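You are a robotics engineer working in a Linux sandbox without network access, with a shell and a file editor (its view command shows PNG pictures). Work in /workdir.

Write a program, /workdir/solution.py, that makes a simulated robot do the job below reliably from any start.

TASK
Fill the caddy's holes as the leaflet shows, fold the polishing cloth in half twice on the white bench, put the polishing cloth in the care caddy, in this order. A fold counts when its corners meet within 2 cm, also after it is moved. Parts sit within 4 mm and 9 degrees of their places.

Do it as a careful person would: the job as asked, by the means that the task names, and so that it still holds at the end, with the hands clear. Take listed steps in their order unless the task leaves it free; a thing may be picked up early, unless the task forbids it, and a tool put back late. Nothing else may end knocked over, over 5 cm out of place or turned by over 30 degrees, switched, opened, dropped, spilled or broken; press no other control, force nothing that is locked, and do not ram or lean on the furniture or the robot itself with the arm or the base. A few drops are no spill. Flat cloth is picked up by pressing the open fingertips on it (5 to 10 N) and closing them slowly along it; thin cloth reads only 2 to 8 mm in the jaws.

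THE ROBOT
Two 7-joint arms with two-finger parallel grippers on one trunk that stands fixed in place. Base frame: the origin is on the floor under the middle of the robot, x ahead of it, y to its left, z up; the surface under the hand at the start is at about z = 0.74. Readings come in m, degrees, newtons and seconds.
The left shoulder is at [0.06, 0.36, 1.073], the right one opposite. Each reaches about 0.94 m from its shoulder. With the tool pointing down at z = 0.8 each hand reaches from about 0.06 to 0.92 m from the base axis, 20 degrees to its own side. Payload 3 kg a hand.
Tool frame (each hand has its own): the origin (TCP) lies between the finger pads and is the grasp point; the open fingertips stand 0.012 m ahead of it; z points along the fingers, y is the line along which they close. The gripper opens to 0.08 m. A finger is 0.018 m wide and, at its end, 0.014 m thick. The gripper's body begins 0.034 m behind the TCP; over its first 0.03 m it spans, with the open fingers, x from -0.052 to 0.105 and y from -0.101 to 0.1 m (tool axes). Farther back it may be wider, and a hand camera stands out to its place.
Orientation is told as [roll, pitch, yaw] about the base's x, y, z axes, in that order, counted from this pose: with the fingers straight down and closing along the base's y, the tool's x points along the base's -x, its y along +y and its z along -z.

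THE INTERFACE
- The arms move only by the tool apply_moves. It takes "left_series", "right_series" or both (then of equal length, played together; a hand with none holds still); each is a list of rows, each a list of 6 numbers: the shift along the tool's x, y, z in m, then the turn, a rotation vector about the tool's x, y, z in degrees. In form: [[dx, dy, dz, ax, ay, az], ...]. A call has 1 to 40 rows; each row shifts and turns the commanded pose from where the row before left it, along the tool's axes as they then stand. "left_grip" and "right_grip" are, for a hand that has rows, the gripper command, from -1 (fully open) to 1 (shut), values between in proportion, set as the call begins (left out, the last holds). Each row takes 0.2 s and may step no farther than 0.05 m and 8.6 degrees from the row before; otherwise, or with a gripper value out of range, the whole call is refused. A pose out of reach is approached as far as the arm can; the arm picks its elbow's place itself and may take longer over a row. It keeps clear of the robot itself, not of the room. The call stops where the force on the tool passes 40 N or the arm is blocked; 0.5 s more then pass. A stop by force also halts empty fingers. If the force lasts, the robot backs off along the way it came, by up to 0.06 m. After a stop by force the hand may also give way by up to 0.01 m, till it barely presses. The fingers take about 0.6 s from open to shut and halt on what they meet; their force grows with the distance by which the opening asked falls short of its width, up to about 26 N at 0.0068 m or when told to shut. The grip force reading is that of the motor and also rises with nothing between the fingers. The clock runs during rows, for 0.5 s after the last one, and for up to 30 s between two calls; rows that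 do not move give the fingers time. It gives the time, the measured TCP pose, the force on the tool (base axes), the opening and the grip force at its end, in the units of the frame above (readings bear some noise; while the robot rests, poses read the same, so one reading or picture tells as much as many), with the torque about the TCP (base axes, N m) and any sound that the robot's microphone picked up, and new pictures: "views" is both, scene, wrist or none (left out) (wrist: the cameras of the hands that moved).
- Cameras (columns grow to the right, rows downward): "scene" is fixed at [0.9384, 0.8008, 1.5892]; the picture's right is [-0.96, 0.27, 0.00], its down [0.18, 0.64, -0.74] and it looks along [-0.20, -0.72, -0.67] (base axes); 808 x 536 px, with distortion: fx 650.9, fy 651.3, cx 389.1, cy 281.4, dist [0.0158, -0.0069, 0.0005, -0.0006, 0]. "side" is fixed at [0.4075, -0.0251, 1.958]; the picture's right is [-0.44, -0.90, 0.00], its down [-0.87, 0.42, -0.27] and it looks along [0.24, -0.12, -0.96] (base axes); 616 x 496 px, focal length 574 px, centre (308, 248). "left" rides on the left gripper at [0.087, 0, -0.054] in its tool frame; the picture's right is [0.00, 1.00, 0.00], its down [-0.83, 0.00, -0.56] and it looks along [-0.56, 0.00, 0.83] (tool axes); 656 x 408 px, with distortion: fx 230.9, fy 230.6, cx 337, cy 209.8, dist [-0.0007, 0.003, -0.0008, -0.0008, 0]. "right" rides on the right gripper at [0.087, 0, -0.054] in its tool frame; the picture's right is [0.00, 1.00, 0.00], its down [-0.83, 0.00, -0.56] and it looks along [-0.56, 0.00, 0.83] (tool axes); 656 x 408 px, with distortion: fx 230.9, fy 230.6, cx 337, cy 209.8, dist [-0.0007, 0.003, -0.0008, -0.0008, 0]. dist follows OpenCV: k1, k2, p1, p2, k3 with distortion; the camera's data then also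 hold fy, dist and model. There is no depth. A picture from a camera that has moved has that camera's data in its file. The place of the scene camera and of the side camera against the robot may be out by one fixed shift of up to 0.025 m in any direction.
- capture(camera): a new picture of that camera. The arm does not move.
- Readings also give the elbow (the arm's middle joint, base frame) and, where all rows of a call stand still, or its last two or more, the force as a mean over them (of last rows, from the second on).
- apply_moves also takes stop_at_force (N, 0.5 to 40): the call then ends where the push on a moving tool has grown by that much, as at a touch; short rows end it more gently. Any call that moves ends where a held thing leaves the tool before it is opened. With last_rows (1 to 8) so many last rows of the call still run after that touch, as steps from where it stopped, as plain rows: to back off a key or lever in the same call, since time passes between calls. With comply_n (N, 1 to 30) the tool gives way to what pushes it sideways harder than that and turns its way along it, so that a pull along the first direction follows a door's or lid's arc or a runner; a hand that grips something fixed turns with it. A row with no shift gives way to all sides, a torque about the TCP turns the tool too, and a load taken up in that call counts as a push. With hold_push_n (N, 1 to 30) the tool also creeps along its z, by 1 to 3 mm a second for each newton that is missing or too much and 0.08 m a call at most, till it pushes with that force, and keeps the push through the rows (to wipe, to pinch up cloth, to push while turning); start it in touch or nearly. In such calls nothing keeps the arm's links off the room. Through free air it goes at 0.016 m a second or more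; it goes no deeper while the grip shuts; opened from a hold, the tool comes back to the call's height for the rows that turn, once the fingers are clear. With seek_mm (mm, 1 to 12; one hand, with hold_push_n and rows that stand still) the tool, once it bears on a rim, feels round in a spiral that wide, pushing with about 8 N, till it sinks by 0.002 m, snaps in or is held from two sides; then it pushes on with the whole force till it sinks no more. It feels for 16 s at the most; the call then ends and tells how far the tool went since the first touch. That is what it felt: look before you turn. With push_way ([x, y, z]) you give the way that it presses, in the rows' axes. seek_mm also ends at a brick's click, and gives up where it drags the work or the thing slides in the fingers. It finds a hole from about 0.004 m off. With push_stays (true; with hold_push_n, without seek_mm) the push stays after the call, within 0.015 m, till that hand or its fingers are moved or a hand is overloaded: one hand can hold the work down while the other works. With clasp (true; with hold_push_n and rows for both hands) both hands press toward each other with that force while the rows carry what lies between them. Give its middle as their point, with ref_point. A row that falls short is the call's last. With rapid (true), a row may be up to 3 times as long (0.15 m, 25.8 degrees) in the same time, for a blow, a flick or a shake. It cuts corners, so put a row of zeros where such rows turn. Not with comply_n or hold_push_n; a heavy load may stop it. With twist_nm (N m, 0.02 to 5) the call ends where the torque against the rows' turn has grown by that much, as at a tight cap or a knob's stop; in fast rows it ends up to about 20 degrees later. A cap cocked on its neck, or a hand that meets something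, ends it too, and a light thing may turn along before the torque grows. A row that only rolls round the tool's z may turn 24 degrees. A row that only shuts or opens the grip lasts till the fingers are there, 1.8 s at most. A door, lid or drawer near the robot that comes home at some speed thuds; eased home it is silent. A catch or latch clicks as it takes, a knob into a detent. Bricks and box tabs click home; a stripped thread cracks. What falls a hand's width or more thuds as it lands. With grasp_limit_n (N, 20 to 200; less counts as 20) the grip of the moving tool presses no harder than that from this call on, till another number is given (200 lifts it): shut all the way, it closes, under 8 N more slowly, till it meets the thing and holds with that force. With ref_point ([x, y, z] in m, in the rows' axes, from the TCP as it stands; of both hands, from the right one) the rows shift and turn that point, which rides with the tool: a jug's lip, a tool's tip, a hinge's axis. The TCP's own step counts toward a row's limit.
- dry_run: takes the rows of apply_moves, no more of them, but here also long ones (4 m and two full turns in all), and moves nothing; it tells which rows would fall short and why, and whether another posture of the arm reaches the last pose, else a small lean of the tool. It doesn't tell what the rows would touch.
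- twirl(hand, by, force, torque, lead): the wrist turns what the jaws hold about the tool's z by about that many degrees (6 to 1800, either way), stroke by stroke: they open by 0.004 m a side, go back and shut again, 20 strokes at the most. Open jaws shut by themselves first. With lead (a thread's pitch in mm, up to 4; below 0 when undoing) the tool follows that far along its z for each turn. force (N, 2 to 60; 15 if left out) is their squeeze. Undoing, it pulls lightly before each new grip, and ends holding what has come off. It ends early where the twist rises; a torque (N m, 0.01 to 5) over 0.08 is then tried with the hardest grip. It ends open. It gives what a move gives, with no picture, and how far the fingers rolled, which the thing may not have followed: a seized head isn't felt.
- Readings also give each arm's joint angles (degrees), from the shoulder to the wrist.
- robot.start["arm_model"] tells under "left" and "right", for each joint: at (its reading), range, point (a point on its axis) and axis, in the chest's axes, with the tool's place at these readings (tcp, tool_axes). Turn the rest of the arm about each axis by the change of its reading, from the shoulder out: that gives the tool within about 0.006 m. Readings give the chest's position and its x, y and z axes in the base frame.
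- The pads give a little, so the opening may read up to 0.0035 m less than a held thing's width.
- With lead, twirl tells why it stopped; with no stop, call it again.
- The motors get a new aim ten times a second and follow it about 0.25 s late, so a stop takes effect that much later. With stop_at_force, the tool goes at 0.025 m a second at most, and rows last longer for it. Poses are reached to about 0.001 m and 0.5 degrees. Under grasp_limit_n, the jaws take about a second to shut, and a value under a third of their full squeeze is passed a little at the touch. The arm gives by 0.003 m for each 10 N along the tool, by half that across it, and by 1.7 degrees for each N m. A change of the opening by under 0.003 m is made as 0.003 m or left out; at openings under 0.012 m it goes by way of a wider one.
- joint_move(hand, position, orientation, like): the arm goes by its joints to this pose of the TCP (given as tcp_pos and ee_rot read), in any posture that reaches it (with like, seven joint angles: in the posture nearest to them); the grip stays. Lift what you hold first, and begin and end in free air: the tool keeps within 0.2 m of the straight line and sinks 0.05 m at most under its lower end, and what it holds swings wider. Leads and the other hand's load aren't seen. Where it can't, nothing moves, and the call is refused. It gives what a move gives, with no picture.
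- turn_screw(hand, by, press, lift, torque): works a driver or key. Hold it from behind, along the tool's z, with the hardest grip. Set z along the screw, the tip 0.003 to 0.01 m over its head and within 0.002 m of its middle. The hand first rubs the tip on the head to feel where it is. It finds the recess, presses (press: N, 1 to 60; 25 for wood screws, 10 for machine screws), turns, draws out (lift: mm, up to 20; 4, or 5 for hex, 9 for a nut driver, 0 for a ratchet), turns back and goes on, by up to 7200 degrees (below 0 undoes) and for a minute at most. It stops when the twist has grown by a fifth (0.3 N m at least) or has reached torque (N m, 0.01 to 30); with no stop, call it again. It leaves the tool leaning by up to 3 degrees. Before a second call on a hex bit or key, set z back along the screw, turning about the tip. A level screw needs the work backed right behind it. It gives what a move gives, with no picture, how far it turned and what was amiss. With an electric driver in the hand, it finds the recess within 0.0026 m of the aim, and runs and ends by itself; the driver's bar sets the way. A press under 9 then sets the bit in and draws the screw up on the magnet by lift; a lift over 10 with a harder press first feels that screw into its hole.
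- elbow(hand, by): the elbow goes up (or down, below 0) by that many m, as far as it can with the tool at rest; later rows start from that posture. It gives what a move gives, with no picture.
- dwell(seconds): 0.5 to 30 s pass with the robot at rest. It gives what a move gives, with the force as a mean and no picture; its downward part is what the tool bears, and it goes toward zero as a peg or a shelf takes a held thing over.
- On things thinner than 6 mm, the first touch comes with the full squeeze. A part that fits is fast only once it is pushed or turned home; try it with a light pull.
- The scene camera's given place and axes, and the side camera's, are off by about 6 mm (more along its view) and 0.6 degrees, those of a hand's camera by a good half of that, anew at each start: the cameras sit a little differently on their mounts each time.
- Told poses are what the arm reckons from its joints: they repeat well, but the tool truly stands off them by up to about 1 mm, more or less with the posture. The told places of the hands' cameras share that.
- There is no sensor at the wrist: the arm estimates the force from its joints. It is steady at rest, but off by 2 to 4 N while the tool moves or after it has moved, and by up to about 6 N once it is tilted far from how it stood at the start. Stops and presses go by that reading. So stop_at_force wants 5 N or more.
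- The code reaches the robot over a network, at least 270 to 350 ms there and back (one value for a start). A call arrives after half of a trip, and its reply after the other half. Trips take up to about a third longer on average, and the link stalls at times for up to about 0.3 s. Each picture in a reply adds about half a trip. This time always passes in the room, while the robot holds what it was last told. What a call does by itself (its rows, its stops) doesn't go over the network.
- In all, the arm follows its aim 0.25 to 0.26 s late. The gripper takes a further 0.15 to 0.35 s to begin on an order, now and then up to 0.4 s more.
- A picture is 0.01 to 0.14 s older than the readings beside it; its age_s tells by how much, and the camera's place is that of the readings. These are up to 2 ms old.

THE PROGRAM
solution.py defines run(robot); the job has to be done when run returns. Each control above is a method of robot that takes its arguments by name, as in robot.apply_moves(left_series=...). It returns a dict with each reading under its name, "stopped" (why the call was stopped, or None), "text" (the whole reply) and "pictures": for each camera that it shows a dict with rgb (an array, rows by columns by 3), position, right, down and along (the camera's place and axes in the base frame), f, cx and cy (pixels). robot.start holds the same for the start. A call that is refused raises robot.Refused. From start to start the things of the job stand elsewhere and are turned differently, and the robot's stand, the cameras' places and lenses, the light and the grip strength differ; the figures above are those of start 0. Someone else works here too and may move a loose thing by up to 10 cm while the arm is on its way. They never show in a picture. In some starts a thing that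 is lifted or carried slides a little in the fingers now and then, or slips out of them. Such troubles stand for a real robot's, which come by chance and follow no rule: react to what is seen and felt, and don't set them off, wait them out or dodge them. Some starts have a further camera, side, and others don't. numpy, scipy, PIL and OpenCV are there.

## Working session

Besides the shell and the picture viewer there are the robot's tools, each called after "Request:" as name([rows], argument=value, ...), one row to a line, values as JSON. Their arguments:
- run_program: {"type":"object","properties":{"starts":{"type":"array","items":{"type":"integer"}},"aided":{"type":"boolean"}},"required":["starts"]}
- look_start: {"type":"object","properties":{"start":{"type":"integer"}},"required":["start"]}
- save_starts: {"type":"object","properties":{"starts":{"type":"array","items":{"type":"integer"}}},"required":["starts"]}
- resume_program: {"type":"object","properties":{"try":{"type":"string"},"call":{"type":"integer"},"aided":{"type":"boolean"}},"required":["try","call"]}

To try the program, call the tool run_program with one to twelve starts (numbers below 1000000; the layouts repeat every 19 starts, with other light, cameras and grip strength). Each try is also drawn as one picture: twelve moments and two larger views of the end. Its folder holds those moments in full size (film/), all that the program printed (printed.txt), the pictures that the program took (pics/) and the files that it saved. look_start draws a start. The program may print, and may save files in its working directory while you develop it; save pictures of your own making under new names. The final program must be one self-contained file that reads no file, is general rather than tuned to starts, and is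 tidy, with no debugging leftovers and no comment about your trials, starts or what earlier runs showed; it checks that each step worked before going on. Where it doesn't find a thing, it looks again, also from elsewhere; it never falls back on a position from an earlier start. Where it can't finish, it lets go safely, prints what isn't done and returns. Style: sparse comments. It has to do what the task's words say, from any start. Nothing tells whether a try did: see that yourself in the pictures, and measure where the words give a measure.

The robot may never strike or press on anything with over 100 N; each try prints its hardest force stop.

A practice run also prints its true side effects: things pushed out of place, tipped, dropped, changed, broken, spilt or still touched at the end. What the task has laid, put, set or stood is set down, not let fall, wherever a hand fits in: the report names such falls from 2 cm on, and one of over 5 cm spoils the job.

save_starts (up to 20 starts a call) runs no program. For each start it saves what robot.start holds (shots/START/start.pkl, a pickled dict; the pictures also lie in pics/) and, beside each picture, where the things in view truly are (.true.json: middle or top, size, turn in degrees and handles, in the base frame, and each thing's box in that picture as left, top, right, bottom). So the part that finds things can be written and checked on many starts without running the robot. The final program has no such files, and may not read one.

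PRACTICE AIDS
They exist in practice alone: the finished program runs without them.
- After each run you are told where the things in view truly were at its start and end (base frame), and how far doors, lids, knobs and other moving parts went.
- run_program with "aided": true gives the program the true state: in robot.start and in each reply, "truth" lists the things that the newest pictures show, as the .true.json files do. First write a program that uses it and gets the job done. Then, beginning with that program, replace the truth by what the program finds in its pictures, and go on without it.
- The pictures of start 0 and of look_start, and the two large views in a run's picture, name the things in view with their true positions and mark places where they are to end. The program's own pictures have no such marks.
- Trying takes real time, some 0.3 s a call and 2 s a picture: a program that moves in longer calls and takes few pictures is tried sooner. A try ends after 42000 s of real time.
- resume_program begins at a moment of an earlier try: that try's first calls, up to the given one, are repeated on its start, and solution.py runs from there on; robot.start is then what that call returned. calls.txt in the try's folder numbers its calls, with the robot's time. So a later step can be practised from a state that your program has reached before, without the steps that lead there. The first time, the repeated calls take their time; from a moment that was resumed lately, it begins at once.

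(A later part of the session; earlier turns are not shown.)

```bash
cd /workdir; cat dev/e17.py; cat dev/build.sh; cat dev/dbg.py
```

```text
ZT = 0.7535; FLAT = 0.7415; H = list(HANDS)
SW = [(0, 0.135), (0.02, 0.118), (0.045, 0.098), (0.07, 0.075), (0.095, 0.05), (0.118, 0.026), (0.135, 0.012), (0.145, 0.008)]
def mi(v): return str(np.round(np.asarray(v) * 1000).astype(int).tolist()).replace(' ', '')
def corners(): return np.array(DBG.T['polishing cloth']['own_corners'])
def spread(C): return max(norm(a - c) for a in C for c in C)
def rep(tag, al, i=0):
    C = corners(); T = DBG.T['polishing cloth']; L('##', tag, mi((C - at(C[i], .741)) @ about(Z, al)), T['top_z'], T['lies_open'], 'D', mi(spread(C)))
def pair(c, phi, half): return {'left': (c + heading(phi) * half, ori(phi - 180)), 'right': (c - heading(phi) * half, ori(phi))}
def tip(p, R): return p - TIP * R[:, 2], R
def rolled(hand, al, rho, ln): return about(heading(al + 90), -rho) @ ori(al + (90 if hand == 'right' else -90), ln)
class E(Filler):
    def seq(s, P, tag, **k):
        DBG.tag = tag; ok = s.follow({h: [p[h] for p in P] for h in P[0]}, **k)
        if not ok: L('!! short', tag, (s.reading['stopped'] or '')[:70], [mi(s.pose(h)[0] - P[-1][h][0]) for h in P[0]], [round(angle_between(s.pose(h)[1], P[-1][h][1])) for h in P[0]])
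        return ok
    def pinch(s, goals, W=.04, F=7):
        hs = list(goals)
        s.seq([{h: (at(p, .8), R) for h, (p, R) in goals.items()}], 'over', grip=W); s.seq([{h: (at(p, .7545), R) for h, (p, R) in goals.items()}], 'down', step=.02)
        DBG.tag = 'pinch'; s.rest(hs, 3, hold_push_n=F)
        for f in (.7, .4): s.rest(hs, 1, grip=W * f, hold_push_n=F)
        s.rest(hs, 4, grip=0, hold_push_n=F, views='wrist'); L('# held', [round(s.width(h) * 1000, 1) for h in hs])
        return all(s.width(h) > .0013 for h in hs)
    def peek(s, tag, c, yaw, z=.96):
        DBG.tag = tag; s.follow({'right': sweep('right', s.pose('right'), (at(c - heading(yaw) * .06, z), ori(yaw, -5)))[1:] + [(at(c - heading(yaw) * .06, z), ori(yaw, -5))] * 2}, grip=.08, views='wrist')
    def fold1(s, A, al, V):
        C = corners(); a, b = (C[0] + C[3]) / 2, (C[1] + C[2]) / 2; phi = bearing(a - b); c = (a + b) / 2 + heading(phi - 90) * V['bias']
        d, w = heading(al), heading(al - 90); P = pair(at(c, .92), phi, .14)
        s.park('left'); s.travel('right', *P['right'], grip=.04); s.travel('left', *P['left'], grip=.04)
        if not s.pinch(pair(c, phi, .131)): return
        G = A + d * .154 + w * (.134 - .145); c2 = G - w * .02
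        P = [pair(at(c, ZT + z), phi, .131) for z in (.015, .04, .075, .11, .145, .16)]
        P += [pair(at(c + (c2 - c) * u, ZT + .16), phi + (al - phi) * u, .131) for u in np.linspace(0, 1, int(abs(al - phi) / 7) + 2)[1:]]
        s.seq(P + P[-1:] * 3, 'hoist', views='wrist'); s.seq([pair(at(G + w * u, ZT + z), al, .131) for u, z in SW], 'lay')
        s.rest(H, 3, grip=.05); s.shift(H, Z * .08, step=.02); s.shift(H, Z * .06)
        pl, pr = s.pose('left')[0], s.pose('right')[0]
        s.seq([{'left': (pl + l, ori(al - 180 + t)), 'right': (pr + r, ori(al + t))} for l, r, t in (([0, .08, .02], [0, -.08, .02], 10), ([-.02, .2, .05], [.02, -.12, .04], 50), ([-.06, .28, .08], [.08, -.1, .06], 90))], 'apart')
        s.peek('strip', A + d * .15 + w * .07, al + 90); rep('fold1', al, 3); return True
    def scoop(s, hand, y, al, V, ln):
        R = rolled(hand, al, V['rho'], ln); n = R[:, 1] * np.sign(R[:, 1] @ heading(al)); W = .08; u0 = V['u']
        T = lambda u, z, w: {hand: tip(np.array([s.edge + u0 + u, y + (u0 + u) * np.tan(np.radians(al)), FLAT + z]) + n * w / 2, R)}
        DBG.tag = 'to scoop'; goal = T(-.04, .1, W)[hand]; s.seq([{hand: g} for g in sweep(hand, s.pose(hand), goal)[1:]], 'to scoop', grip=W)
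        s.seq([T(-.04, .03, W), T(-.03, -.005, W), T(-.018, -.026, W)], 'low', step=.015, views='wrist')
        s.seq([T(-.001, -.025, W), T(0, V['up'], W)], 'scoop', step=.005, views='wrist')
        for w in (.062, .044, .026): s.seq([T(0, V['up'], w)], 'part', step=.004, grip=w)
        s.rest([hand], 1, grip=.013); s.rest([hand], 3, grip=0, views='wrist')
        L('# scooped', round(s.width(hand) * 1000, 1), np.round(s.reading[hand + '_joint angles']).astype(int).tolist())
        return s.pose(hand)[0] + TIP * R[:, 2]
    def fold2(s, al, V):
        C = corners(); d, l = heading(al), heading(al + 90); near, end = [1, 2], [0, 3]
        L('## over', mi(s.edge - C[near, 0]), mi(C[near, 2] - .741))
        E0 = at(d * (C[end].mean(0) @ d - .303) + l * (C[near].mean(0) @ l), 0); RP = ori(al + 90, 3)
        cl = E0 - l * V['lat'] + d * (V['pin'] - .007); p = E0 - l * .013
        s.seq([{'right': (at(cl - l * .02, .9), RP)}], 'wait', grip=V['W'])
        for k in range(2):
            if s.pinch({'right': (cl, RP)}, V['W']): break
            s.rest(['right'], 2, grip=V['W']); s.shift(['right'], Z * .03); cl = cl - l * .005 + d * .004
        else: return
        j = s.scoop('left', p[1] + (s.edge - p[0]) * d[1] / d[0], al, V, V['ln']); C = corners()
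        ins = {'left': (j - E0) @ d, 'right': V['pin'] - .007 + V['W'] / 2}; L('## tips', mi((C[near] - j) @ about(Z, al)), mi(ins['left']))
        if s.width('left') < .0006: return
        def P(E, z, th, r):
            t = d * np.cos(np.radians(th)) + Z * np.sin(np.radians(th)); o = {}
            for h, R, off, low in (('right', RP, V['lat'] - .002, .012), ('left', rolled('left', al, r, V['ln']), .013, .007)):
                p = at(E, FLAT + z) - l * off - t * ins[h]; p[2] = max(p[2], FLAT + low); o[h] = tip(p, R)
            return o
        s.seq([P(E0 + d * u, z, th, r * V['rho'] / 30) for u, z, th, r in [(.003, .03, 155, 30), (.01, .07, 135, 22), (.025, .11, 120, 12), (.05, .14, 108, 4), (.085, .15, 97, 0)]], 'lift', step=.02, views='wrist')
        rep('up', al, 3); E = at(corners()[end].mean(0), 0); L('## far', mi((E - E0) @ about(Z, al))); E = E - d * V['short']
        way = [(-.125, .14, 80), (-.09, .122, 65), (-.065, .102, 55), (-.042, .078, 42), (-.024, .054, 28), (-.011, .03, 15), (-.003, .014, 5), (0, .007, 0)]
        s.seq([P(E + d * u, z, th, V['land'] * k / 7) for k, (u, z, th) in enumerate(way)], 'arc', step=.02, views='wrist'); rep('laid', al, 3)
        if V['sw']: s.seq([P(E + d * .012, .007, 0, V['land'])], 'loose', step=.004, grip=.024); s.seq([P(E + d * .05, .007, 0, V['land'])], 'iron', step=.01)
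        else: s.seq([P(E + d * .028, .007, 0, V['land'])], 'loose', step=.007, grip=.056)
        s.shift(H, Z * .08, step=.02); s.shift(H, Z * .06); s.park('left')
        s.peek('square', E - d * .06 - l * .06, al + 90, .93); rep('fold2', al, 3); return spread(corners()) < .045
    def turn(s, al, V):
        c = at(corners().mean(0), 0); d, l = heading(al), heading(al + 90); a = V['diag']
        p = c - d * .045 - l * .045 + heading(al + 180 + a) * .047; yaw = al + 90 + a - 180 * (a > 20); turn = 90 + V['more'] - al
        goal = np.array([s.edge - V['v4'], s.ycorner, 0]); q = goal + about(Z, turn) @ (p - c)
        s.seq([{'right': g} for g in sweep('right', s.pose('right'), (at(p, .8), ori(yaw)))[1:]], 'over', grip=.08); s.seq([{'right': (at(p, .762), ori(yaw))}], 'down', step=.02)
        s.rest(['right'], 5, hold_push_n=V['F'], views='wrist'); rep('pressed', al, 3); z = s.pose('right')[0][2]; DBG.tag = 'turn'
        mid = p + (q - p) * .3
        s.follow({'right': [(at(mid, z), ori(yaw + turn))]}, step=.008, turn=4, hold_push_n=V['F'], views='wrist'); rep('turned', al + turn, 3)
        s.follow({'right': [(at(q, s.pose('right')[0][2]), ori(yaw + turn))]}, step=.008, turn=4, hold_push_n=V['F'])
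        s.shift(['right'], Z * .08, step=.02); s.peek('edge', goal + [.06, -.06, 0], 90, .93); rep('dragged', al + turn, 3); L('## at', mi(corners().mean(0) - at(goal, .741))); return spread(corners()) < .045
    def move(s, V):
        off = V['off']; j = s.scoop('right', corners()[:, 1].mean() - off, 0, V, 0); L('## tips', mi(corners() - j))
        if s.width('right') < .001: return
        s.seq([{'right': tip(j + [u, 0, z], rolled('right', 0, r, 0))} for u, z, r in [(.005, .025, 26), (.02, .06, 20), (.05, .1, 12), (.07, .135, 4), (.08, .17, 0), (.08, .3, 0)]], 'hang', step=.025, views='both'); rep('hung', 0, 3)
        t = DBG.T['care caddyT']; c = np.array(t['top']); yw = wrap(t['yaw'] + 90 - 45) + 45; row = heading(yw); R = ori(yw); d = -R[:, 1]; n = .125
        G = c + row * (.075 - off - .005) - d * (.075 - .02)
        s.seq([{'right': g} for g in sweep('right', s.pose('right'), (at(G + d * n, 1.04), R))[1:]] + [{'right': (at(G + d * n, .95), R)}] * 3, 'carry', step=.03, views='wrist')
        s.seq([{'right': tip(at(G + d * n * (1 - u / .145), .7475 + max(.007, z * n / .131)), R)} for u, z in SW], 'tray', step=.02, views='wrist'); rep('down', yw, 3)
        s.rest(['right'], 3, grip=.04); s.shift(['right'], Z * .08, step=.02); s.peek('end', c, yw, .96); rep('moved', yw, 3); L('## centre', mi((np.array(DBG.T['polishing cloth']['centre']) - c) @ about(Z, yw)))
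D = dict(al=18, v=.028, bias=.0015, pin=.026, lat=.130, W=.04, ln=6, rho=30, u=-.012, up=.003, short=.012, land=0, sw=1, diag=0, more=0, F=6, v4=.026, off=.04)
VAR = [{}, dict(sw=0, diag=45, off=.025, rho=25), dict(al=22, pin=.03, lat=.135, land=-15, bias=.0005, more=10, F=9), dict(al=15, v=.025, W=.046, pin=.03, diag=45, sw=0, land=15, ln=3, off=.06), dict(bias=.0025, lat=.125, u=-.009, F=4, off=.03, v4=.03), dict(al=20, v=.032, rho=25, ln=10, diag=20, more=15, v4=.032, off=.03)]
def run(robot):
    try:
        no = int(os.getcwd().split('start')[-1]); V = {**D, **VAR[no // 19 % 6]}; L(VAR[no // 19 % 6]); s = E(robot); DBG.tag = 'start'; DBG.see(robot.start); DBG.tag = 'survey'
        s.look(SURVEY); s.edge = DBG.T['white benchT']['top'][0] - .35; hy = DBG.true('holder')['centre'][1]; s.ycorner = hy + .27
        s.peek('flat', corners().mean(0) - Y * .05, 90, 1.02); rep('flat', 0)
        if s.fold1(np.array([s.edge - V['v'] + .0035, hy + .29, 0]), V['al'], V) and s.fold2(V['al'], V) and s.turn(V['al'], V): s.move(V)
    except Exception: L('!! crash', traceback.format_exc())
#!/bin/bash
# build.sh TAIL...  -> dev build;  build.sh final -> clean program
cd /workdir
if [ "$1" = final ]; then cat src/*.py | grep -v '#D$' > solution.py
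else cat src/a_head.py dev/dbg.py $(ls src/*.py | grep -v -e a_head -e z_run) "$@" > solution.py; fi
python -m py_compile solution.py && wc -l solution.py


import os, pickle, time, traceback  #D
np.set_printoptions(precision=4, suppress=True, linewidth=200)  #D
def L(*a): print(*a, file=open('log.txt', 'a'))  #D
def mm(v): return np.round(np.asarray(v) * 1000, 1).tolist()  #D
class DBG:  #D
    T = {}; rec = []; tag = ''  #D
    @staticmethod  #D
    def see(r):  #D
        for t in r.get('truth') or []: DBG.T[t['name'] + ('T' if 'top' in t else '')] = t  #D
        if r.get('pictures'):  #D
            DBG.rec.append({'tag': DBG.tag, 'truth': dict(DBG.T), 'seen': [t['name'] for t in r.get('truth') or []], 'pics': {c: {k: v for k, v in p.items() if k != 'rgb'} for c, p in r['pictures'].items()}, **{k: v for k, v in r.items() if k.startswith(('left_', 'right_'))}})  #D
            pickle.dump(DBG.rec, open('rec.pkl', 'wb'))  #D
    @staticmethod  #D
    def call(r, rows):  #D
        DBG.see(r)  #D
        for h in rows: L(' ', DBG.tag, h[0], r[h + '_tcp_pos'], r[h + '_ee_rot'], 'F', r[h + '_contact_force'], 'w', r[h + '_grip_width'], r['clock'], 'J', np.round(r[h + '_joint angles']).astype(int).tolist(), '!! ' + r['stopped'] if r['stopped'] else '', [l for l in r['text'].split('\n') if 'sound' in l or 'heard' in l] or '')  #D
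    @staticmethod  #D
    def true(name): return next(t for n, t in DBG.T.items() if all(w in n for w in name.split()) and ('holder' in name or 'holder' not in n) and 'centre' in t)  #D
    @staticmethod  #D
    def part(tag, name, foot, axis, q):  #D
        try: t = DBG.true(name); e = mm(foot + axis * height(name) / 2 - t['centre']), t['tilt']  #D
        except Exception: e = foot  #D
        L('#', tag, name, e, None if axis is None else round(axis[2], 2), round(q, 2))  #D
    @staticmethod  #D
    def hole(name, p):  #D
        if DBG.T: t = DBG.true('caddy'); L('# hole', name, mm((p - hole_place((*t['centre'][:2], t['yaw'] + 90), name))[:2]))  #D
```

```bash
cd /workdir; cat src/a_head.py src/b1_view.py
```

```text
"""Fill the care caddy, fold the polishing cloth twice and lay it in the caddy's tray."""
from collections import namedtuple

import cv2
import numpy as np
from scipy import ndimage
from scipy.optimize import least_squares
from scipy.spatial.transform import Rotation as Rot

X, Y, Z = np.eye(3)
DOWN = np.diag([-1.0, 1.0, -1.0])
HANDS = ("left", "right")
SHOULDER = {"left": np.array([0.06, 0.36, 1.073]), "right": np.array([0.06, -0.36, 1.073])}
BENCH, TRAY, SOCKET, HOLDER_TOP, RIM = 0.740, 0.746, 0.748, 0.760, 0.7745
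CADDY, HOLDER = (0.266, 0.26), (0.164, 0.036)
TIP, CAMERA = 0.012, np.array([0.087, 0, -0.054])
LEAFLET_SLOPE = 0.635

# Lengths in mm. hole: place along the row and radius; hold: grip height and width;
# bands: from, to, radius and colour.
Kind = namedtuple("Kind", "hole hold bands")
KINDS = {
    "polish bottle": Kind((99, 22.1), (110, 24), [(0, 50.3, 21, "blue"), (50.3, 80.8, 21, "label"),
                                                  (80.8, 88, 20.8, "blue"), (100.3, 117, 11.8, "white")]),
    "oil bottle": Kind((44, 18.1), (95, 24), [(0, 34.8, 17, "brown"), (42.3, 65.5, 17, "label"),
                                              (65.5, 74, 16.8, "brown"), (85.8, 102, 11.9, "black")]),
    "marker": Kind((2, 10.2), (80, 19), [(0, 60, 9, "grey"), (60, 96, 9.2, "black")]),
    "brush": Kind((-34, 8.2), (77, 15), [(0, 71, 6.9, "green"), (87.6, 102.3, 7.3, "cream")]),
    "red crayon": Kind((-70, 11.2), (51, 20), [(0, 58, 10, "red"), (58, 72, 8.4, "black")]),
    "yellow crayon": Kind((-108, 11.2), (51, 20), [(0, 58, 10, "yellow"), (58, 72, 8.4, "tan")]),
}


class Trouble(Exception):
    pass


def unit(v):
    return v / np.maximum(np.linalg.norm(v, axis=-1, keepdims=True), 1e-9)


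def norm(v):
    return np.linalg.norm(v, axis=-1)


def at(p, z):
    return np.array([p[0], p[1], z])


def heading(deg):
    a = np.radians(deg)
    return np.stack([np.cos(a), np.sin(a), 0 * a], -1)


def bearing(v):
    return np.degrees(np.arctan2(v[1], v[0]))


def wrap(deg):
    return (deg + 180) % 360 - 180


def about(axis, deg):
    return Rot.from_rotvec(unit(axis) * np.radians(deg)).as_matrix()


def ori(yaw, lean=0.0):
    """Tool axes; a positive lean tips the fingers away from the camera's side."""
    return Rot.from_euler("yz", [-lean, yaw], degrees=True).as_matrix() @ DOWN


def angle_between(a, b):
    return np.degrees(Rot.from_matrix(a.T @ b).magnitude())


def height(name):
    return KINDS[name].bands[-1][1] / 1000


def radius(name):
    return KINDS[name].bands[0][2] / 1000


# Mean and spread of log(red/green), log(blue/green) and log brightness, against the bench's white.
COLOURS = {
    "blue": (-0.45, 0.55, -0.2, 0.25, 0.25, 0.7), "brown": (0.40, -0.28, -0.75, 0.14, 0.17, 0.55),
    "black": (0.02, 0.02, -1.7, 0.14, 0.15, 0.65), "label": (0.01, -0.01, 0.0, 0.08, 0.09, 0.45),
    "white": (0.0, 0.02, 0.1, 0.07, 0.08, 0.4), "grey": (0.02, 0.0, -0.35, 0.07, 0.08, 0.35),
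    "green": (-0.58, -0.43, -0.65, 0.25, 0.18, 0.55), "cream": (0.12, -0.22, 0.0, 0.07, 0.10, 0.35),
    "red": (0.92, -0.1, -0.4, 0.28, 0.2, 0.6), "yellow": (0.23, -1.1, -0.1, 0.14, 0.33, 0.55),
    "tan": (0.26, -0.43, -0.2, 0.08, 0.13, 0.4), "hole": (0.31, -0.44, -1.5, 0.16, 0.25, 0.65),
}


def grid(*axes):
    return np.stack(np.meshgrid(*axes, indexing="ij"), -1)


def sample(image, uv):
    flat = uv.reshape(-1, 2).astype(np.float32)
    padded = np.resize(flat, (-(-len(flat) // 1024), 1024, 2))
    values = cv2.remap(image, padded, None, cv2.INTER_LINEAR)
    return values.reshape(-1, *image.shape[2:])[:len(flat)].reshape(uv.shape[:-1] + image.shape[2:])


class View:
    """A picture with its camera; `fix` is that camera's mounting error, shared between its views."""

    def __init__(self, picture, fix, tool=None, opening=0.08):
        self.fix, self.tool, self.cache = fix, tool, {}
        self.given = np.array(picture["position"], float)
        self.axes = Rot.from_matrix(np.array([picture[k] for k in ("right", "down", "along")]).T).as_matrix()
        self.f = np.array([picture["f"], picture.get("fy", picture["f"])])
        self.middle = np.array([picture["cx"], picture["cy"]])
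        self.dist = np.array(picture.get("dist", np.zeros(5)), float)
        rgb = picture["rgb"].astype(np.float32)
        self.free = np.zeros(rgb.shape[:2], np.float32)
        self.free[3:-3, 3:-3] = 1
        if tool is not None:
            for side in (-1, 1):
                corners = [[x, side * (opening / 2 + y), z] for x in (-0.011, 0.011)
                           for y, z in ((-0.001, 0.013), (0.016, 0.013), (-0.001, -0.012), (0.004, -0.05), (0.032, -0.05))]
                outline = cv2.convexHull(self.project(tool[0] + corners @ tool[1].T).astype(np.int32))
                cv2.fillConvexPoly(self.free, outline, 0)
        spots = self.project(grid(np.arange(0.3, 1.0, 0.008), np.arange(-0.5, 0.5, 0.008), [BENCH]))
        seen = sample(rgb, spots)[self.sees(spots)]
        seen = seen[seen.max(1) < 1.38 * seen.min(1)]
        white = np.median(seen[seen[:, 1] >= np.percentile(seen[:, 1], 40)], 0) if len(seen) > 30 else np.full(3, 160)
        self.rgb = (rgb / white).astype(np.float32)
        log = np.log(cv2.GaussianBlur(self.rgb, (0, 0), 0.6) + 0.04)
        self.tone = np.dstack([log[..., 0] - log[..., 1], log[..., 2] - log[..., 1], log.max(2)])

    def place(self, fix=None):
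        fix = self.fix if fix is None else fix
        return self.given + self.axes @ fix[:3], self.axes @ Rot.from_rotvec(fix[3:]).as_matrix()

    def project(self, points, fix=None):
        eye, axes = self.place(fix)
        q = (points - eye) @ axes
        x, y = (np.clip(q[..., i] / np.maximum(q[..., 2], 1e-4), -2.5, 2.5) for i in (0, 1))
        k1, k2, p1, p2, k3 = self.dist
        r2 = x * x + y * y
        k = 1 + r2 * (k1 + r2 * (k2 + r2 * k3))
        bent = [x * k + 2 * p1 * x * y + p2 * (r2 + 2 * x * x), y * k + 2 * p2 * x * y + p1 * (r2 + 2 * y * y)]
        return np.where(q[..., 2:] > 0.01, np.stack(bent, -1) * self.f + self.middle, -99)

    def rays(self, uv):
        flat = cv2.undistortPoints(((uv - self.middle) / self.f).reshape(-1, 1, 2), np.eye(3), self.dist)[:, 0]
        return unit(np.c_[flat, np.ones(len(flat))] @ self.place()[1].T)

    def sees(self, uv):
        return sample(self.free, uv) > 0.99

    def like(self, colour):
        if colour not in self.cache:
            mean, spread = np.float32(COLOURS[colour]).reshape(2, 3)
            self.cache[colour] = np.exp(-0.25 * (((self.tone - mean) / spread) ** 2).sum(2)) * self.free
        return self.cache[colour]


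def from_above(views, image_of, points):
    """Mean of an image over the views that see each point, and the number of those views."""
    total, count = 0, 0
    for view in views:
        uv = view.project(points)
        seen = view.sees(uv)
        total, count = total + sample(image_of(view), uv) * seen, count + seen
    return (total / np.maximum(count, 1)).astype(np.float32), count


def hole_place(caddy, name, z=RIM):
    """The caddy's pose is x, y and the bearing from its middle to the row of holes."""
    return at(caddy, z) + heading(caddy[2]) * 0.1023 + heading(caddy[2] + 90) * KINDS[name].hole[0] / 1000


def find_box(views, z, size, yaws, holes=(), avoid=None):
    """Rough pose (x, y, yaw) of a wooden box whose top lies at z and has the holes (x, y, radius)."""
    cell = 0.003
    points = grid(np.arange(0.15, 1.1, cell), np.arange(-0.8, 0.45, cell), [z])[:, :, 0]
    wood, count = from_above(views, lambda v: v.like("tan"), points)
    dark = from_above(views, lambda v: v.like("hole"), points)[0]
    wood, dark = (wood + dark - 0.5) * (count > 0), (dark - wood) * (count > 0)
    span = np.arange(-60, 61) * cell
    best = (-np.inf, None)
    for yaw in yaws:
        local = grid(span, span) @ about(Z, yaw)[:2, :2]
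        beyond = (abs(local) - np.array(size) / 2).max(2)
        inside, outside = (beyond < 0) & (beyond > -0.02), (beyond > 0.008) & (beyond < 0.025)
        score = cv2.filter2D(wood.astype(np.float32), -1, np.float32(inside / inside.sum() - outside / outside.sum()))
        pattern = np.zeros(beyond.shape, np.float32)
        for x, y, r in holes:
            gap = norm(local - [x, y]) - r
            disc, ring = gap < -0.001, (gap > 0.002) & (gap < 0.008)
            pattern += (disc / disc.sum() - ring / ring.sum()) / (len(holes) + 2)
        score += cv2.filter2D(dark.astype(np.float32), -1, pattern)
        if avoid is not None:
            score[avoid(points)] = -1
        i = np.unravel_index(score.argmax(), score.shape)
        best = max(best, (score[i], [*points[i][:2], yaw]), key=lambda b: b[0])
    DBG.box = best[0]  #D
    return np.array(best[1]) if best[0] > 0.3 else None


def rough_caddy(views, empty, yaw=None):
    holes = [(*hole_place((0, 0, 0), name)[:2], KINDS[name].hole[1] / 1000) for name in empty]
    return find_box(views, RIM, CADDY, np.arange(-180, 180, 2.0) if yaw is None else yaw + np.arange(-40, 41, 2.0), holes)


def find_holder(views, caddy, last):
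    return find_box(views, HOLDER_TOP, HOLDER, last[2] + np.arange(-39, 40, 3.0), avoid=lambda p: (
        (norm(p[..., :2] - last[:2]) > 0.12) | (abs((p - at(caddy, 0)) @ about(Z, caddy[2])[:, :2]) < 0.145).all(-1)))


def spot_hole(view, guess, r, within):
    """Pixel of the middle of an empty hole near the guess, or None."""
    around = heading(np.arange(0, 360, 10.0))
    eye = view.place()[0]
    if eye[2] - RIM < 0.45 * norm(eye - guess):
        return None
    lip = 1.2 * norm(eye - guess) / view.f[0]
    for reach in (within, within / 4, within / 16):
        span = np.linspace(-reach, reach, 13)
        tries = guess + grid(span, span, [0.0]).reshape(-1, 1, 3)
        inner, outer = (view.project(tries + around * (r + d)) for d in (-lip, lip))
        step = np.clip(sample(view.tone, outer)[..., 2] - sample(view.tone, inner)[..., 2], -0.3, 0.7)
        step *= np.minimum(2 * sample(view.like("tan"), view.project(tries + around * (r + 2 * lip))), 1)
        i = step.mean(1).argmax()
        guess = tries[i, 0]
    return view.project(guess) if (step[i] > 0.12).mean() > 0.7 and view.sees(inner[i]).mean() > 0.8 else None


def fit_caddy(sightings, caddy, fix=None):
    """Caddy pose from hole sightings (view, name, pixel); with `fix`, the camera's mounting too."""
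    def misses(x):
        mount = x[3:] if fix is not None else None
        seen = [(v.project(hole_place(x, n), mount) - uv) / (0.3 + 0.12 / norm(v.given - hole_place(x, n)))
                for v, n, uv in sightings]
        return np.concatenate(seen + [[(x[2] - caddy[2]) / 2], x[3:] / np.repeat([0.004, 0.007], 3)[:len(x) - 3]])

    start = np.r_[caddy, [] if fix is None else fix]
    x = least_squares(misses, start, loss="soft_l1", x_scale=np.where(np.arange(len(start)) == 2, 1, 0.004)).x
    DBG.res = misses(x)[:2 * len(sightings)]  #D
    if fix is not None:
        fix[:] = x[3:]
    return x[:3]
```

```bash
cd /workdir; cat src/c_arms.py src/d_bench.py
```

```text
class Arms:
    """Absolute poses on top of the robot's relative rows."""

    def __init__(self, robot):
        self.robot, self.reading = robot, robot.start

    def pose(self, hand):
        turn = Rot.from_euler("xyz", self.reading[hand + "_ee_rot"], degrees=True)
        return np.array(self.reading[hand + "_tcp_pos"]), turn.as_matrix() @ DOWN

    def width(self, hand):
        return self.reading[hand + "_grip_width"]

    def rows(self, ways, step, turn):
        now = {h: self.pose(h) for h in ways}
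        rows = {h: [] for h in ways}
        for goals in zip(*ways.values()):
            legs = {h: (p - now[h][0], Rot.from_matrix(now[h][1].T @ R).as_rotvec()) for h, (p, R) in zip(ways, goals)}
            n = max(1, *(int(np.ceil(max(norm(s) / step, np.degrees(norm(w)) / turn))) for s, w in legs.values()))
            for h, (shift, w) in legs.items():
                for i in range(n):
                    axes = now[h][1] @ Rot.from_rotvec(w * i / n).as_matrix()
                    rows[h].append([*(shift @ axes / n).tolist(), *(np.degrees(w) / n).tolist()])
            now = dict(zip(ways, goals))
        return rows

    def play(self, rows, grip=None, **options):
        if grip is not None:
            for h in rows:
                options[h + "_grip"] = float(np.clip(1 - (grip[h] if isinstance(grip, dict) else grip) / 0.04, -1, 1))
        for i in range(0, len(next(iter(rows.values()))), 40):
            self.reading = self.robot.apply_moves(**{h + "_series": r[i:i + 40] for h, r in rows.items()}, **options)
            DBG.call(self.reading, rows)  #D
            if self.reading["stopped"]:
                return False
        return True

    def follow(self, ways, step=0.04, turn=8.0, **options):
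        """Move through the poses; tell whether the last one was reached."""
        done = self.play(self.rows(ways, step, turn), **options)
        return done and all(self.near(h, way[-1]) for h, way in ways.items())

    def near(self, hand, goal, within=0.005):
        p, R = self.pose(hand)
        return norm(p - goal[0]) < within and angle_between(R, goal[1]) < 4

    def go(self, hand, p, R, **options):
        return self.follow({hand: [(p, R)]}, **options)

    def shift(self, hands, by, **options):
        return self.follow({h: [(self.pose(h)[0] + by, self.pose(h)[1])] for h in hands}, **options)

    def rest(self, hands, count, **options):
        return self.play({h: [[0.0] * 6] * count for h in hands}, **options)

    def reaches(self, hand, way):
        rows = self.rows({hand: way}, 0.3, 45.0)[hand]
        try:
            return "every row is in reach" in self.robot.dry_run(**{hand + "_series": rows})["text"]
        except self.robot.Refused:
            return False


def hand_gap(p, R, opening, balls):
    """Distance from the hand to the bench and to the balls (x, y, z, radius)."""
    w = opening / 2
    low = np.array([[-0.010, w, -0.012], [-0.011, w, -0.04], [-0.052, -1, -0.11], [-0.07, -1, -0.28]])
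    high = np.array([[0.010, w + 0.016, TIP], [0.011, w + 0.028, -0.012], [0.105, 0.101, -0.034], [0.07, 0.07, -0.11]])
    q = (balls[:, :3] - p) @ R
    q[:, 1] = abs(q[:, 1])
    gap = norm(np.maximum(np.maximum(low - q[:, None], q[:, None] - high), 0)).min(1) - balls[:, 3]
    drop = np.minimum(low[2] * R[2], high[2] * R[2])
    return min(gap.min(initial=1), p[2] + drop[0] + drop[2] - 0.101 * abs(R[2, 1]) - BENCH)


def ease(hand, p, R):
    """How far (m, roughly) a pose is from the arm's full stretch, full fold and straight wrist."""
    z = R[:, 2]
    out = p - 0.21 * z - SHOULDER[hand]
    wrist = out - 0.088 * unit(out - (out @ z) * z)
    span = norm(wrist)
    if span > 0.719:
        return 0.719 - span
    bend = np.arccos(np.clip((span ** 2 + 0.393 ** 2 - 0.327 ** 2) / (2 * span * 0.393), -1, 1)) - 0.21
    forearm = about(np.cross(Z, wrist), np.degrees(bend)) @ unit(wrist)
    return min(0.719 - span, span - 0.2, 0.1 * np.arccos(np.clip(forearm @ z, -1, 1)))


def yaw_range(hand, p):
    middle = bearing(p - SHOULDER[hand]) + (45 if hand == "right" else -45)
    return middle - 150, middle + 150


def sweep(hand, a, b, turn=45.0, step=1.0):
    """Poses from a to b that roll the wrist the way its range allows."""
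    ends = []
    for p, R in (a, b):
        lean = Rot.from_rotvec(unit(np.cross(R[:, 2], Z)) * np.arccos(np.clip(-R[2, 2], -1, 1)))
        middle = np.mean(yaw_range(hand, p))
        yaw = middle + wrap(bearing(-lean.inv().apply(R[:, 0])) - middle)
        ends.append(np.r_[p, lean.as_rotvec(degrees=True) @ about(Z, yaw), yaw])
    change = ends[1] - ends[0]
    count = int(max(norm(change[3:]) / turn, norm(change[:3]) / step)) + 2
    return [(x[:3], about(Z, x[6]) @ about(x[3:6], norm(x[3:6])) @ DOWN) for x in np.linspace(*ends, count)]


PARK = {"left": (np.array([0.5, 0.48, 1.06]), ori(-60)), "right": (np.array([0.5, -0.48, 1.06]), ori(60))}
SURVEY = [((0.62, -0.02, 1.04), -65), ((0.66, 0, 1.04), 0), ((0.66, -0.3, 1.04), 0), ((0.66, -0.26, 1.04), 90),
          ((0.7, -0.2, 1.05), 170)]
BENCH_BOX = (0.3, 1.0, -0.55, 0.4)


class Bench(Arms):
    """What is known of the things on the bench, and moving and looking among them."""

    def __init__(self, robot):
        super().__init__(robot)
        self.fix = {h: np.zeros(6) for h in HANDS}
        self.parts, self.seated = {}, []
        self.caddy = self.holder = self.leaflet = self.edge = None

    def view(self, hand):
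        return View(self.reading["pictures"][hand], self.fix[hand], self.pose(hand), self.width(hand))

    def balls(self, skip=None):
        poses = {**self.parts, **{n: (hole_place(self.caddy, n, SOCKET), Z) for n in self.seated}}
        balls = [part_balls(n, *pose) for n, pose in poses.items() if n != skip]
        if self.caddy is not None:
            middle, row, side = at(self.caddy, RIM - 0.002), heading(self.caddy[2]), heading(self.caddy[2] + 90)
            balls += [slab_balls(middle + row * 0.102, row * 0.03, side * 0.128), slab_balls(middle - row * 0.131, row * 0.002, side * 0.128)]
            balls += [slab_balls(middle + side * s, row * 0.131, side * 0.002) for s in (-0.127, 0.127)]
        if self.holder is not None:
            balls.append(slab_balls(at(self.holder, HOLDER_TOP - 0.002), heading(self.holder[2]) * 0.081, heading(self.holder[2] + 90) * 0.017))
        return np.vstack(balls + [[[0, 0, 0, 0]] if self.leaflet is None else self.leaflet])

    def travel(self, hand, p, R, load=None, **options):
        """Cross at the lowest clear height; load is a held part with its foot and axis in tool axes."""
        here, turned = self.pose(hand)
        balls = self.balls(load and load[0])
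        own = load and part_balls(*load)[::2]

        def clear(q, B):
            near = balls[norm(balls[:, :3] - q) < 0.3]
            if load and len(near):
                held = q + own[:, :3] @ B.T
                if (norm(held[:, None] - near[:, :3]) - own[:, 3:] - near[:, 3]).min() < 0.025:
                    return False
            return hand_gap(q, B, 0.05, near) > 0.018

        for z in np.arange(min(here[2], p[2]), 1.1, 0.01):
            ends = (at(here, max(z, here[2])), turned), (at(p, max(z, p[2])), R)
            if all(clear(*pose) for pose in sweep(hand, *ends, 10, 0.02)[1:-1]):
                break
        else:
            ends = (at(here, 1.1), turned), (at(p, 1.1), R)
        return self.follow({hand: sweep(hand, *ends) + [(p, R)] * 3}, **options)

    def park(self, hand):
        if not self.near(hand, PARK[hand], 0.03):
            self.shift([hand], Z * max(0.0, 0.96 - self.pose(hand)[0][2]))
            self.travel(hand, *PARK[hand], grip=0.08)

    def look(self, stands, load=None, hand="right"):
        self.park("left" if hand == "right" else "right")
        views = []
        for p, yaw in stands:
            p, R = np.array(p), ori(yaw, -5)
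            while ease(hand, p, R) < 0.02 and p[0] > 0.4:
                p = p - unit(at(p - SHOULDER[hand], 0)) * 0.01
            while hand_gap(p, R, 0.08, self.balls()) < 0.03:
                p = p + [-0.01, 0, 0.005]
            if not self.travel(hand, p, R, load, grip=None if load else 0.08, views="wrist"):
                self.rest([hand], 2, views="wrist")
            views.append(self.view(hand))
        return views

    def look_at(self, spot, load=None, z=0.98):
        yaws = (-50, 40, 130)
        return self.look([(at(spot - heading(yaw) * 0.05, z), yaw) for yaw in yaws], load)

    def survey(self):
        views = [self.view("right")]
        for shift in (0, -0.08, 0.08):
            views += self.look([(np.add(p, [0, shift, 0]), yaw) for p, yaw in SURVEY])
            self.leaflet = find_leaflet(views) if self.leaflet is None else self.leaflet
            if self.find_caddy(views, calibrate=True) or self.find_caddy(views, rough_caddy(views, KINDS), True):
                self.locate(views, BENCH_BOX, [n for n in KINDS if n not in self.parts])
                self.edge = find_edge(views, 0.0)
                if len(self.parts) == len(KINDS) and self.leaflet is not None and self.edge:
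                    break
        else:
            raise Trouble("the caddy, its parts, the leaflet and the bench's edge were not all found")
        marker, brush = self.parts["marker"][0], self.parts["brush"][0]
        self.holder = np.r_[(0.75 * marker + 0.25 * brush)[:2], bearing(brush - marker)]

    def find_caddy(self, views, guess=None, calibrate=False):
        """Update the caddy's pose from its empty holes; tell whether they are where expected."""
        caddy = self.caddy if guess is None else guess
        if caddy is None:
            return False
        empty = [n for n in KINDS if n not in self.seated]
        for within in (0.008, 0.003):
            seen = [(v, n, spot_hole(v, hole_place(caddy, n), KINDS[n].hole[1] / 1000, within)) for v in views for n in empty]
            seen = [s for s in seen if s[2] is not None]
            if len({s[1] for s in seen}) < (1 if len(views) == 1 else (len(empty) + 1) // 2):
                return False
            caddy = fit_caddy(seen, caddy, self.fix["right"] if calibrate else None)
        self.caddy = caddy
        return True

    def locate(self, views, box, names):
        """Find the parts, standing or lying; return those that were found."""
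        found = []
        for name in names:
            taken = [part_balls(n, *self.parts[n]) for n in self.parts if n in found or n not in names]
            taken += [part_balls(n, hole_place(self.caddy, n, SOCKET), Z) for n in self.seated]
            taken = np.vstack(taken + [[[0, 0, 0, 0]] if self.leaflet is None else self.leaflet])
            best = seek_part(views, name, box, False, taken)
            if best[2] < 0.53:
                best = max(best, seek_part(views, name, box, True, taken), key=lambda b: b[2])
            DBG.part('locate', name, *best)  #D
            if best[2] > 0.45:
                self.parts[name] = best[:2]
                found.append(name)
        return found

    def search(self, name, spot):
        """Look for a part around the spot, and failing that over the whole bench."""
        DBG.tag = 'search ' + name  #D
        self.parts.pop(name, None)
        for wide in (False, True, False, True):
            views = self.look(SURVEY) if wide else self.look_at(spot)
            self.find_caddy(views)
            hole = hole_place(self.caddy, name, SOCKET)
            if refine_part(views, name, hole, Z, 0.002)[2] > 0.33:
                self.parts[name] = hole, Z
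                return
            box = BENCH_BOX if wide else (spot[0] - 0.2, spot[0] + 0.2, spot[1] - 0.2, spot[1] + 0.2)
            if not self.locate(views, box, [name]):
                continue
            foot, axis = self.parts[name]
            middle = foot + axis * height(name) / 2
            if axis[2] > 0.99 and not wide:
                return
            spot, views = middle, self.look_at(middle, z=0.94)
            if self.locate(views, (spot[0] - 0.08, spot[0] + 0.08, spot[1] - 0.08, spot[1] + 0.08), [name]):
                return
            del self.parts[name]
        raise Trouble(f"the {name} was not found")
```

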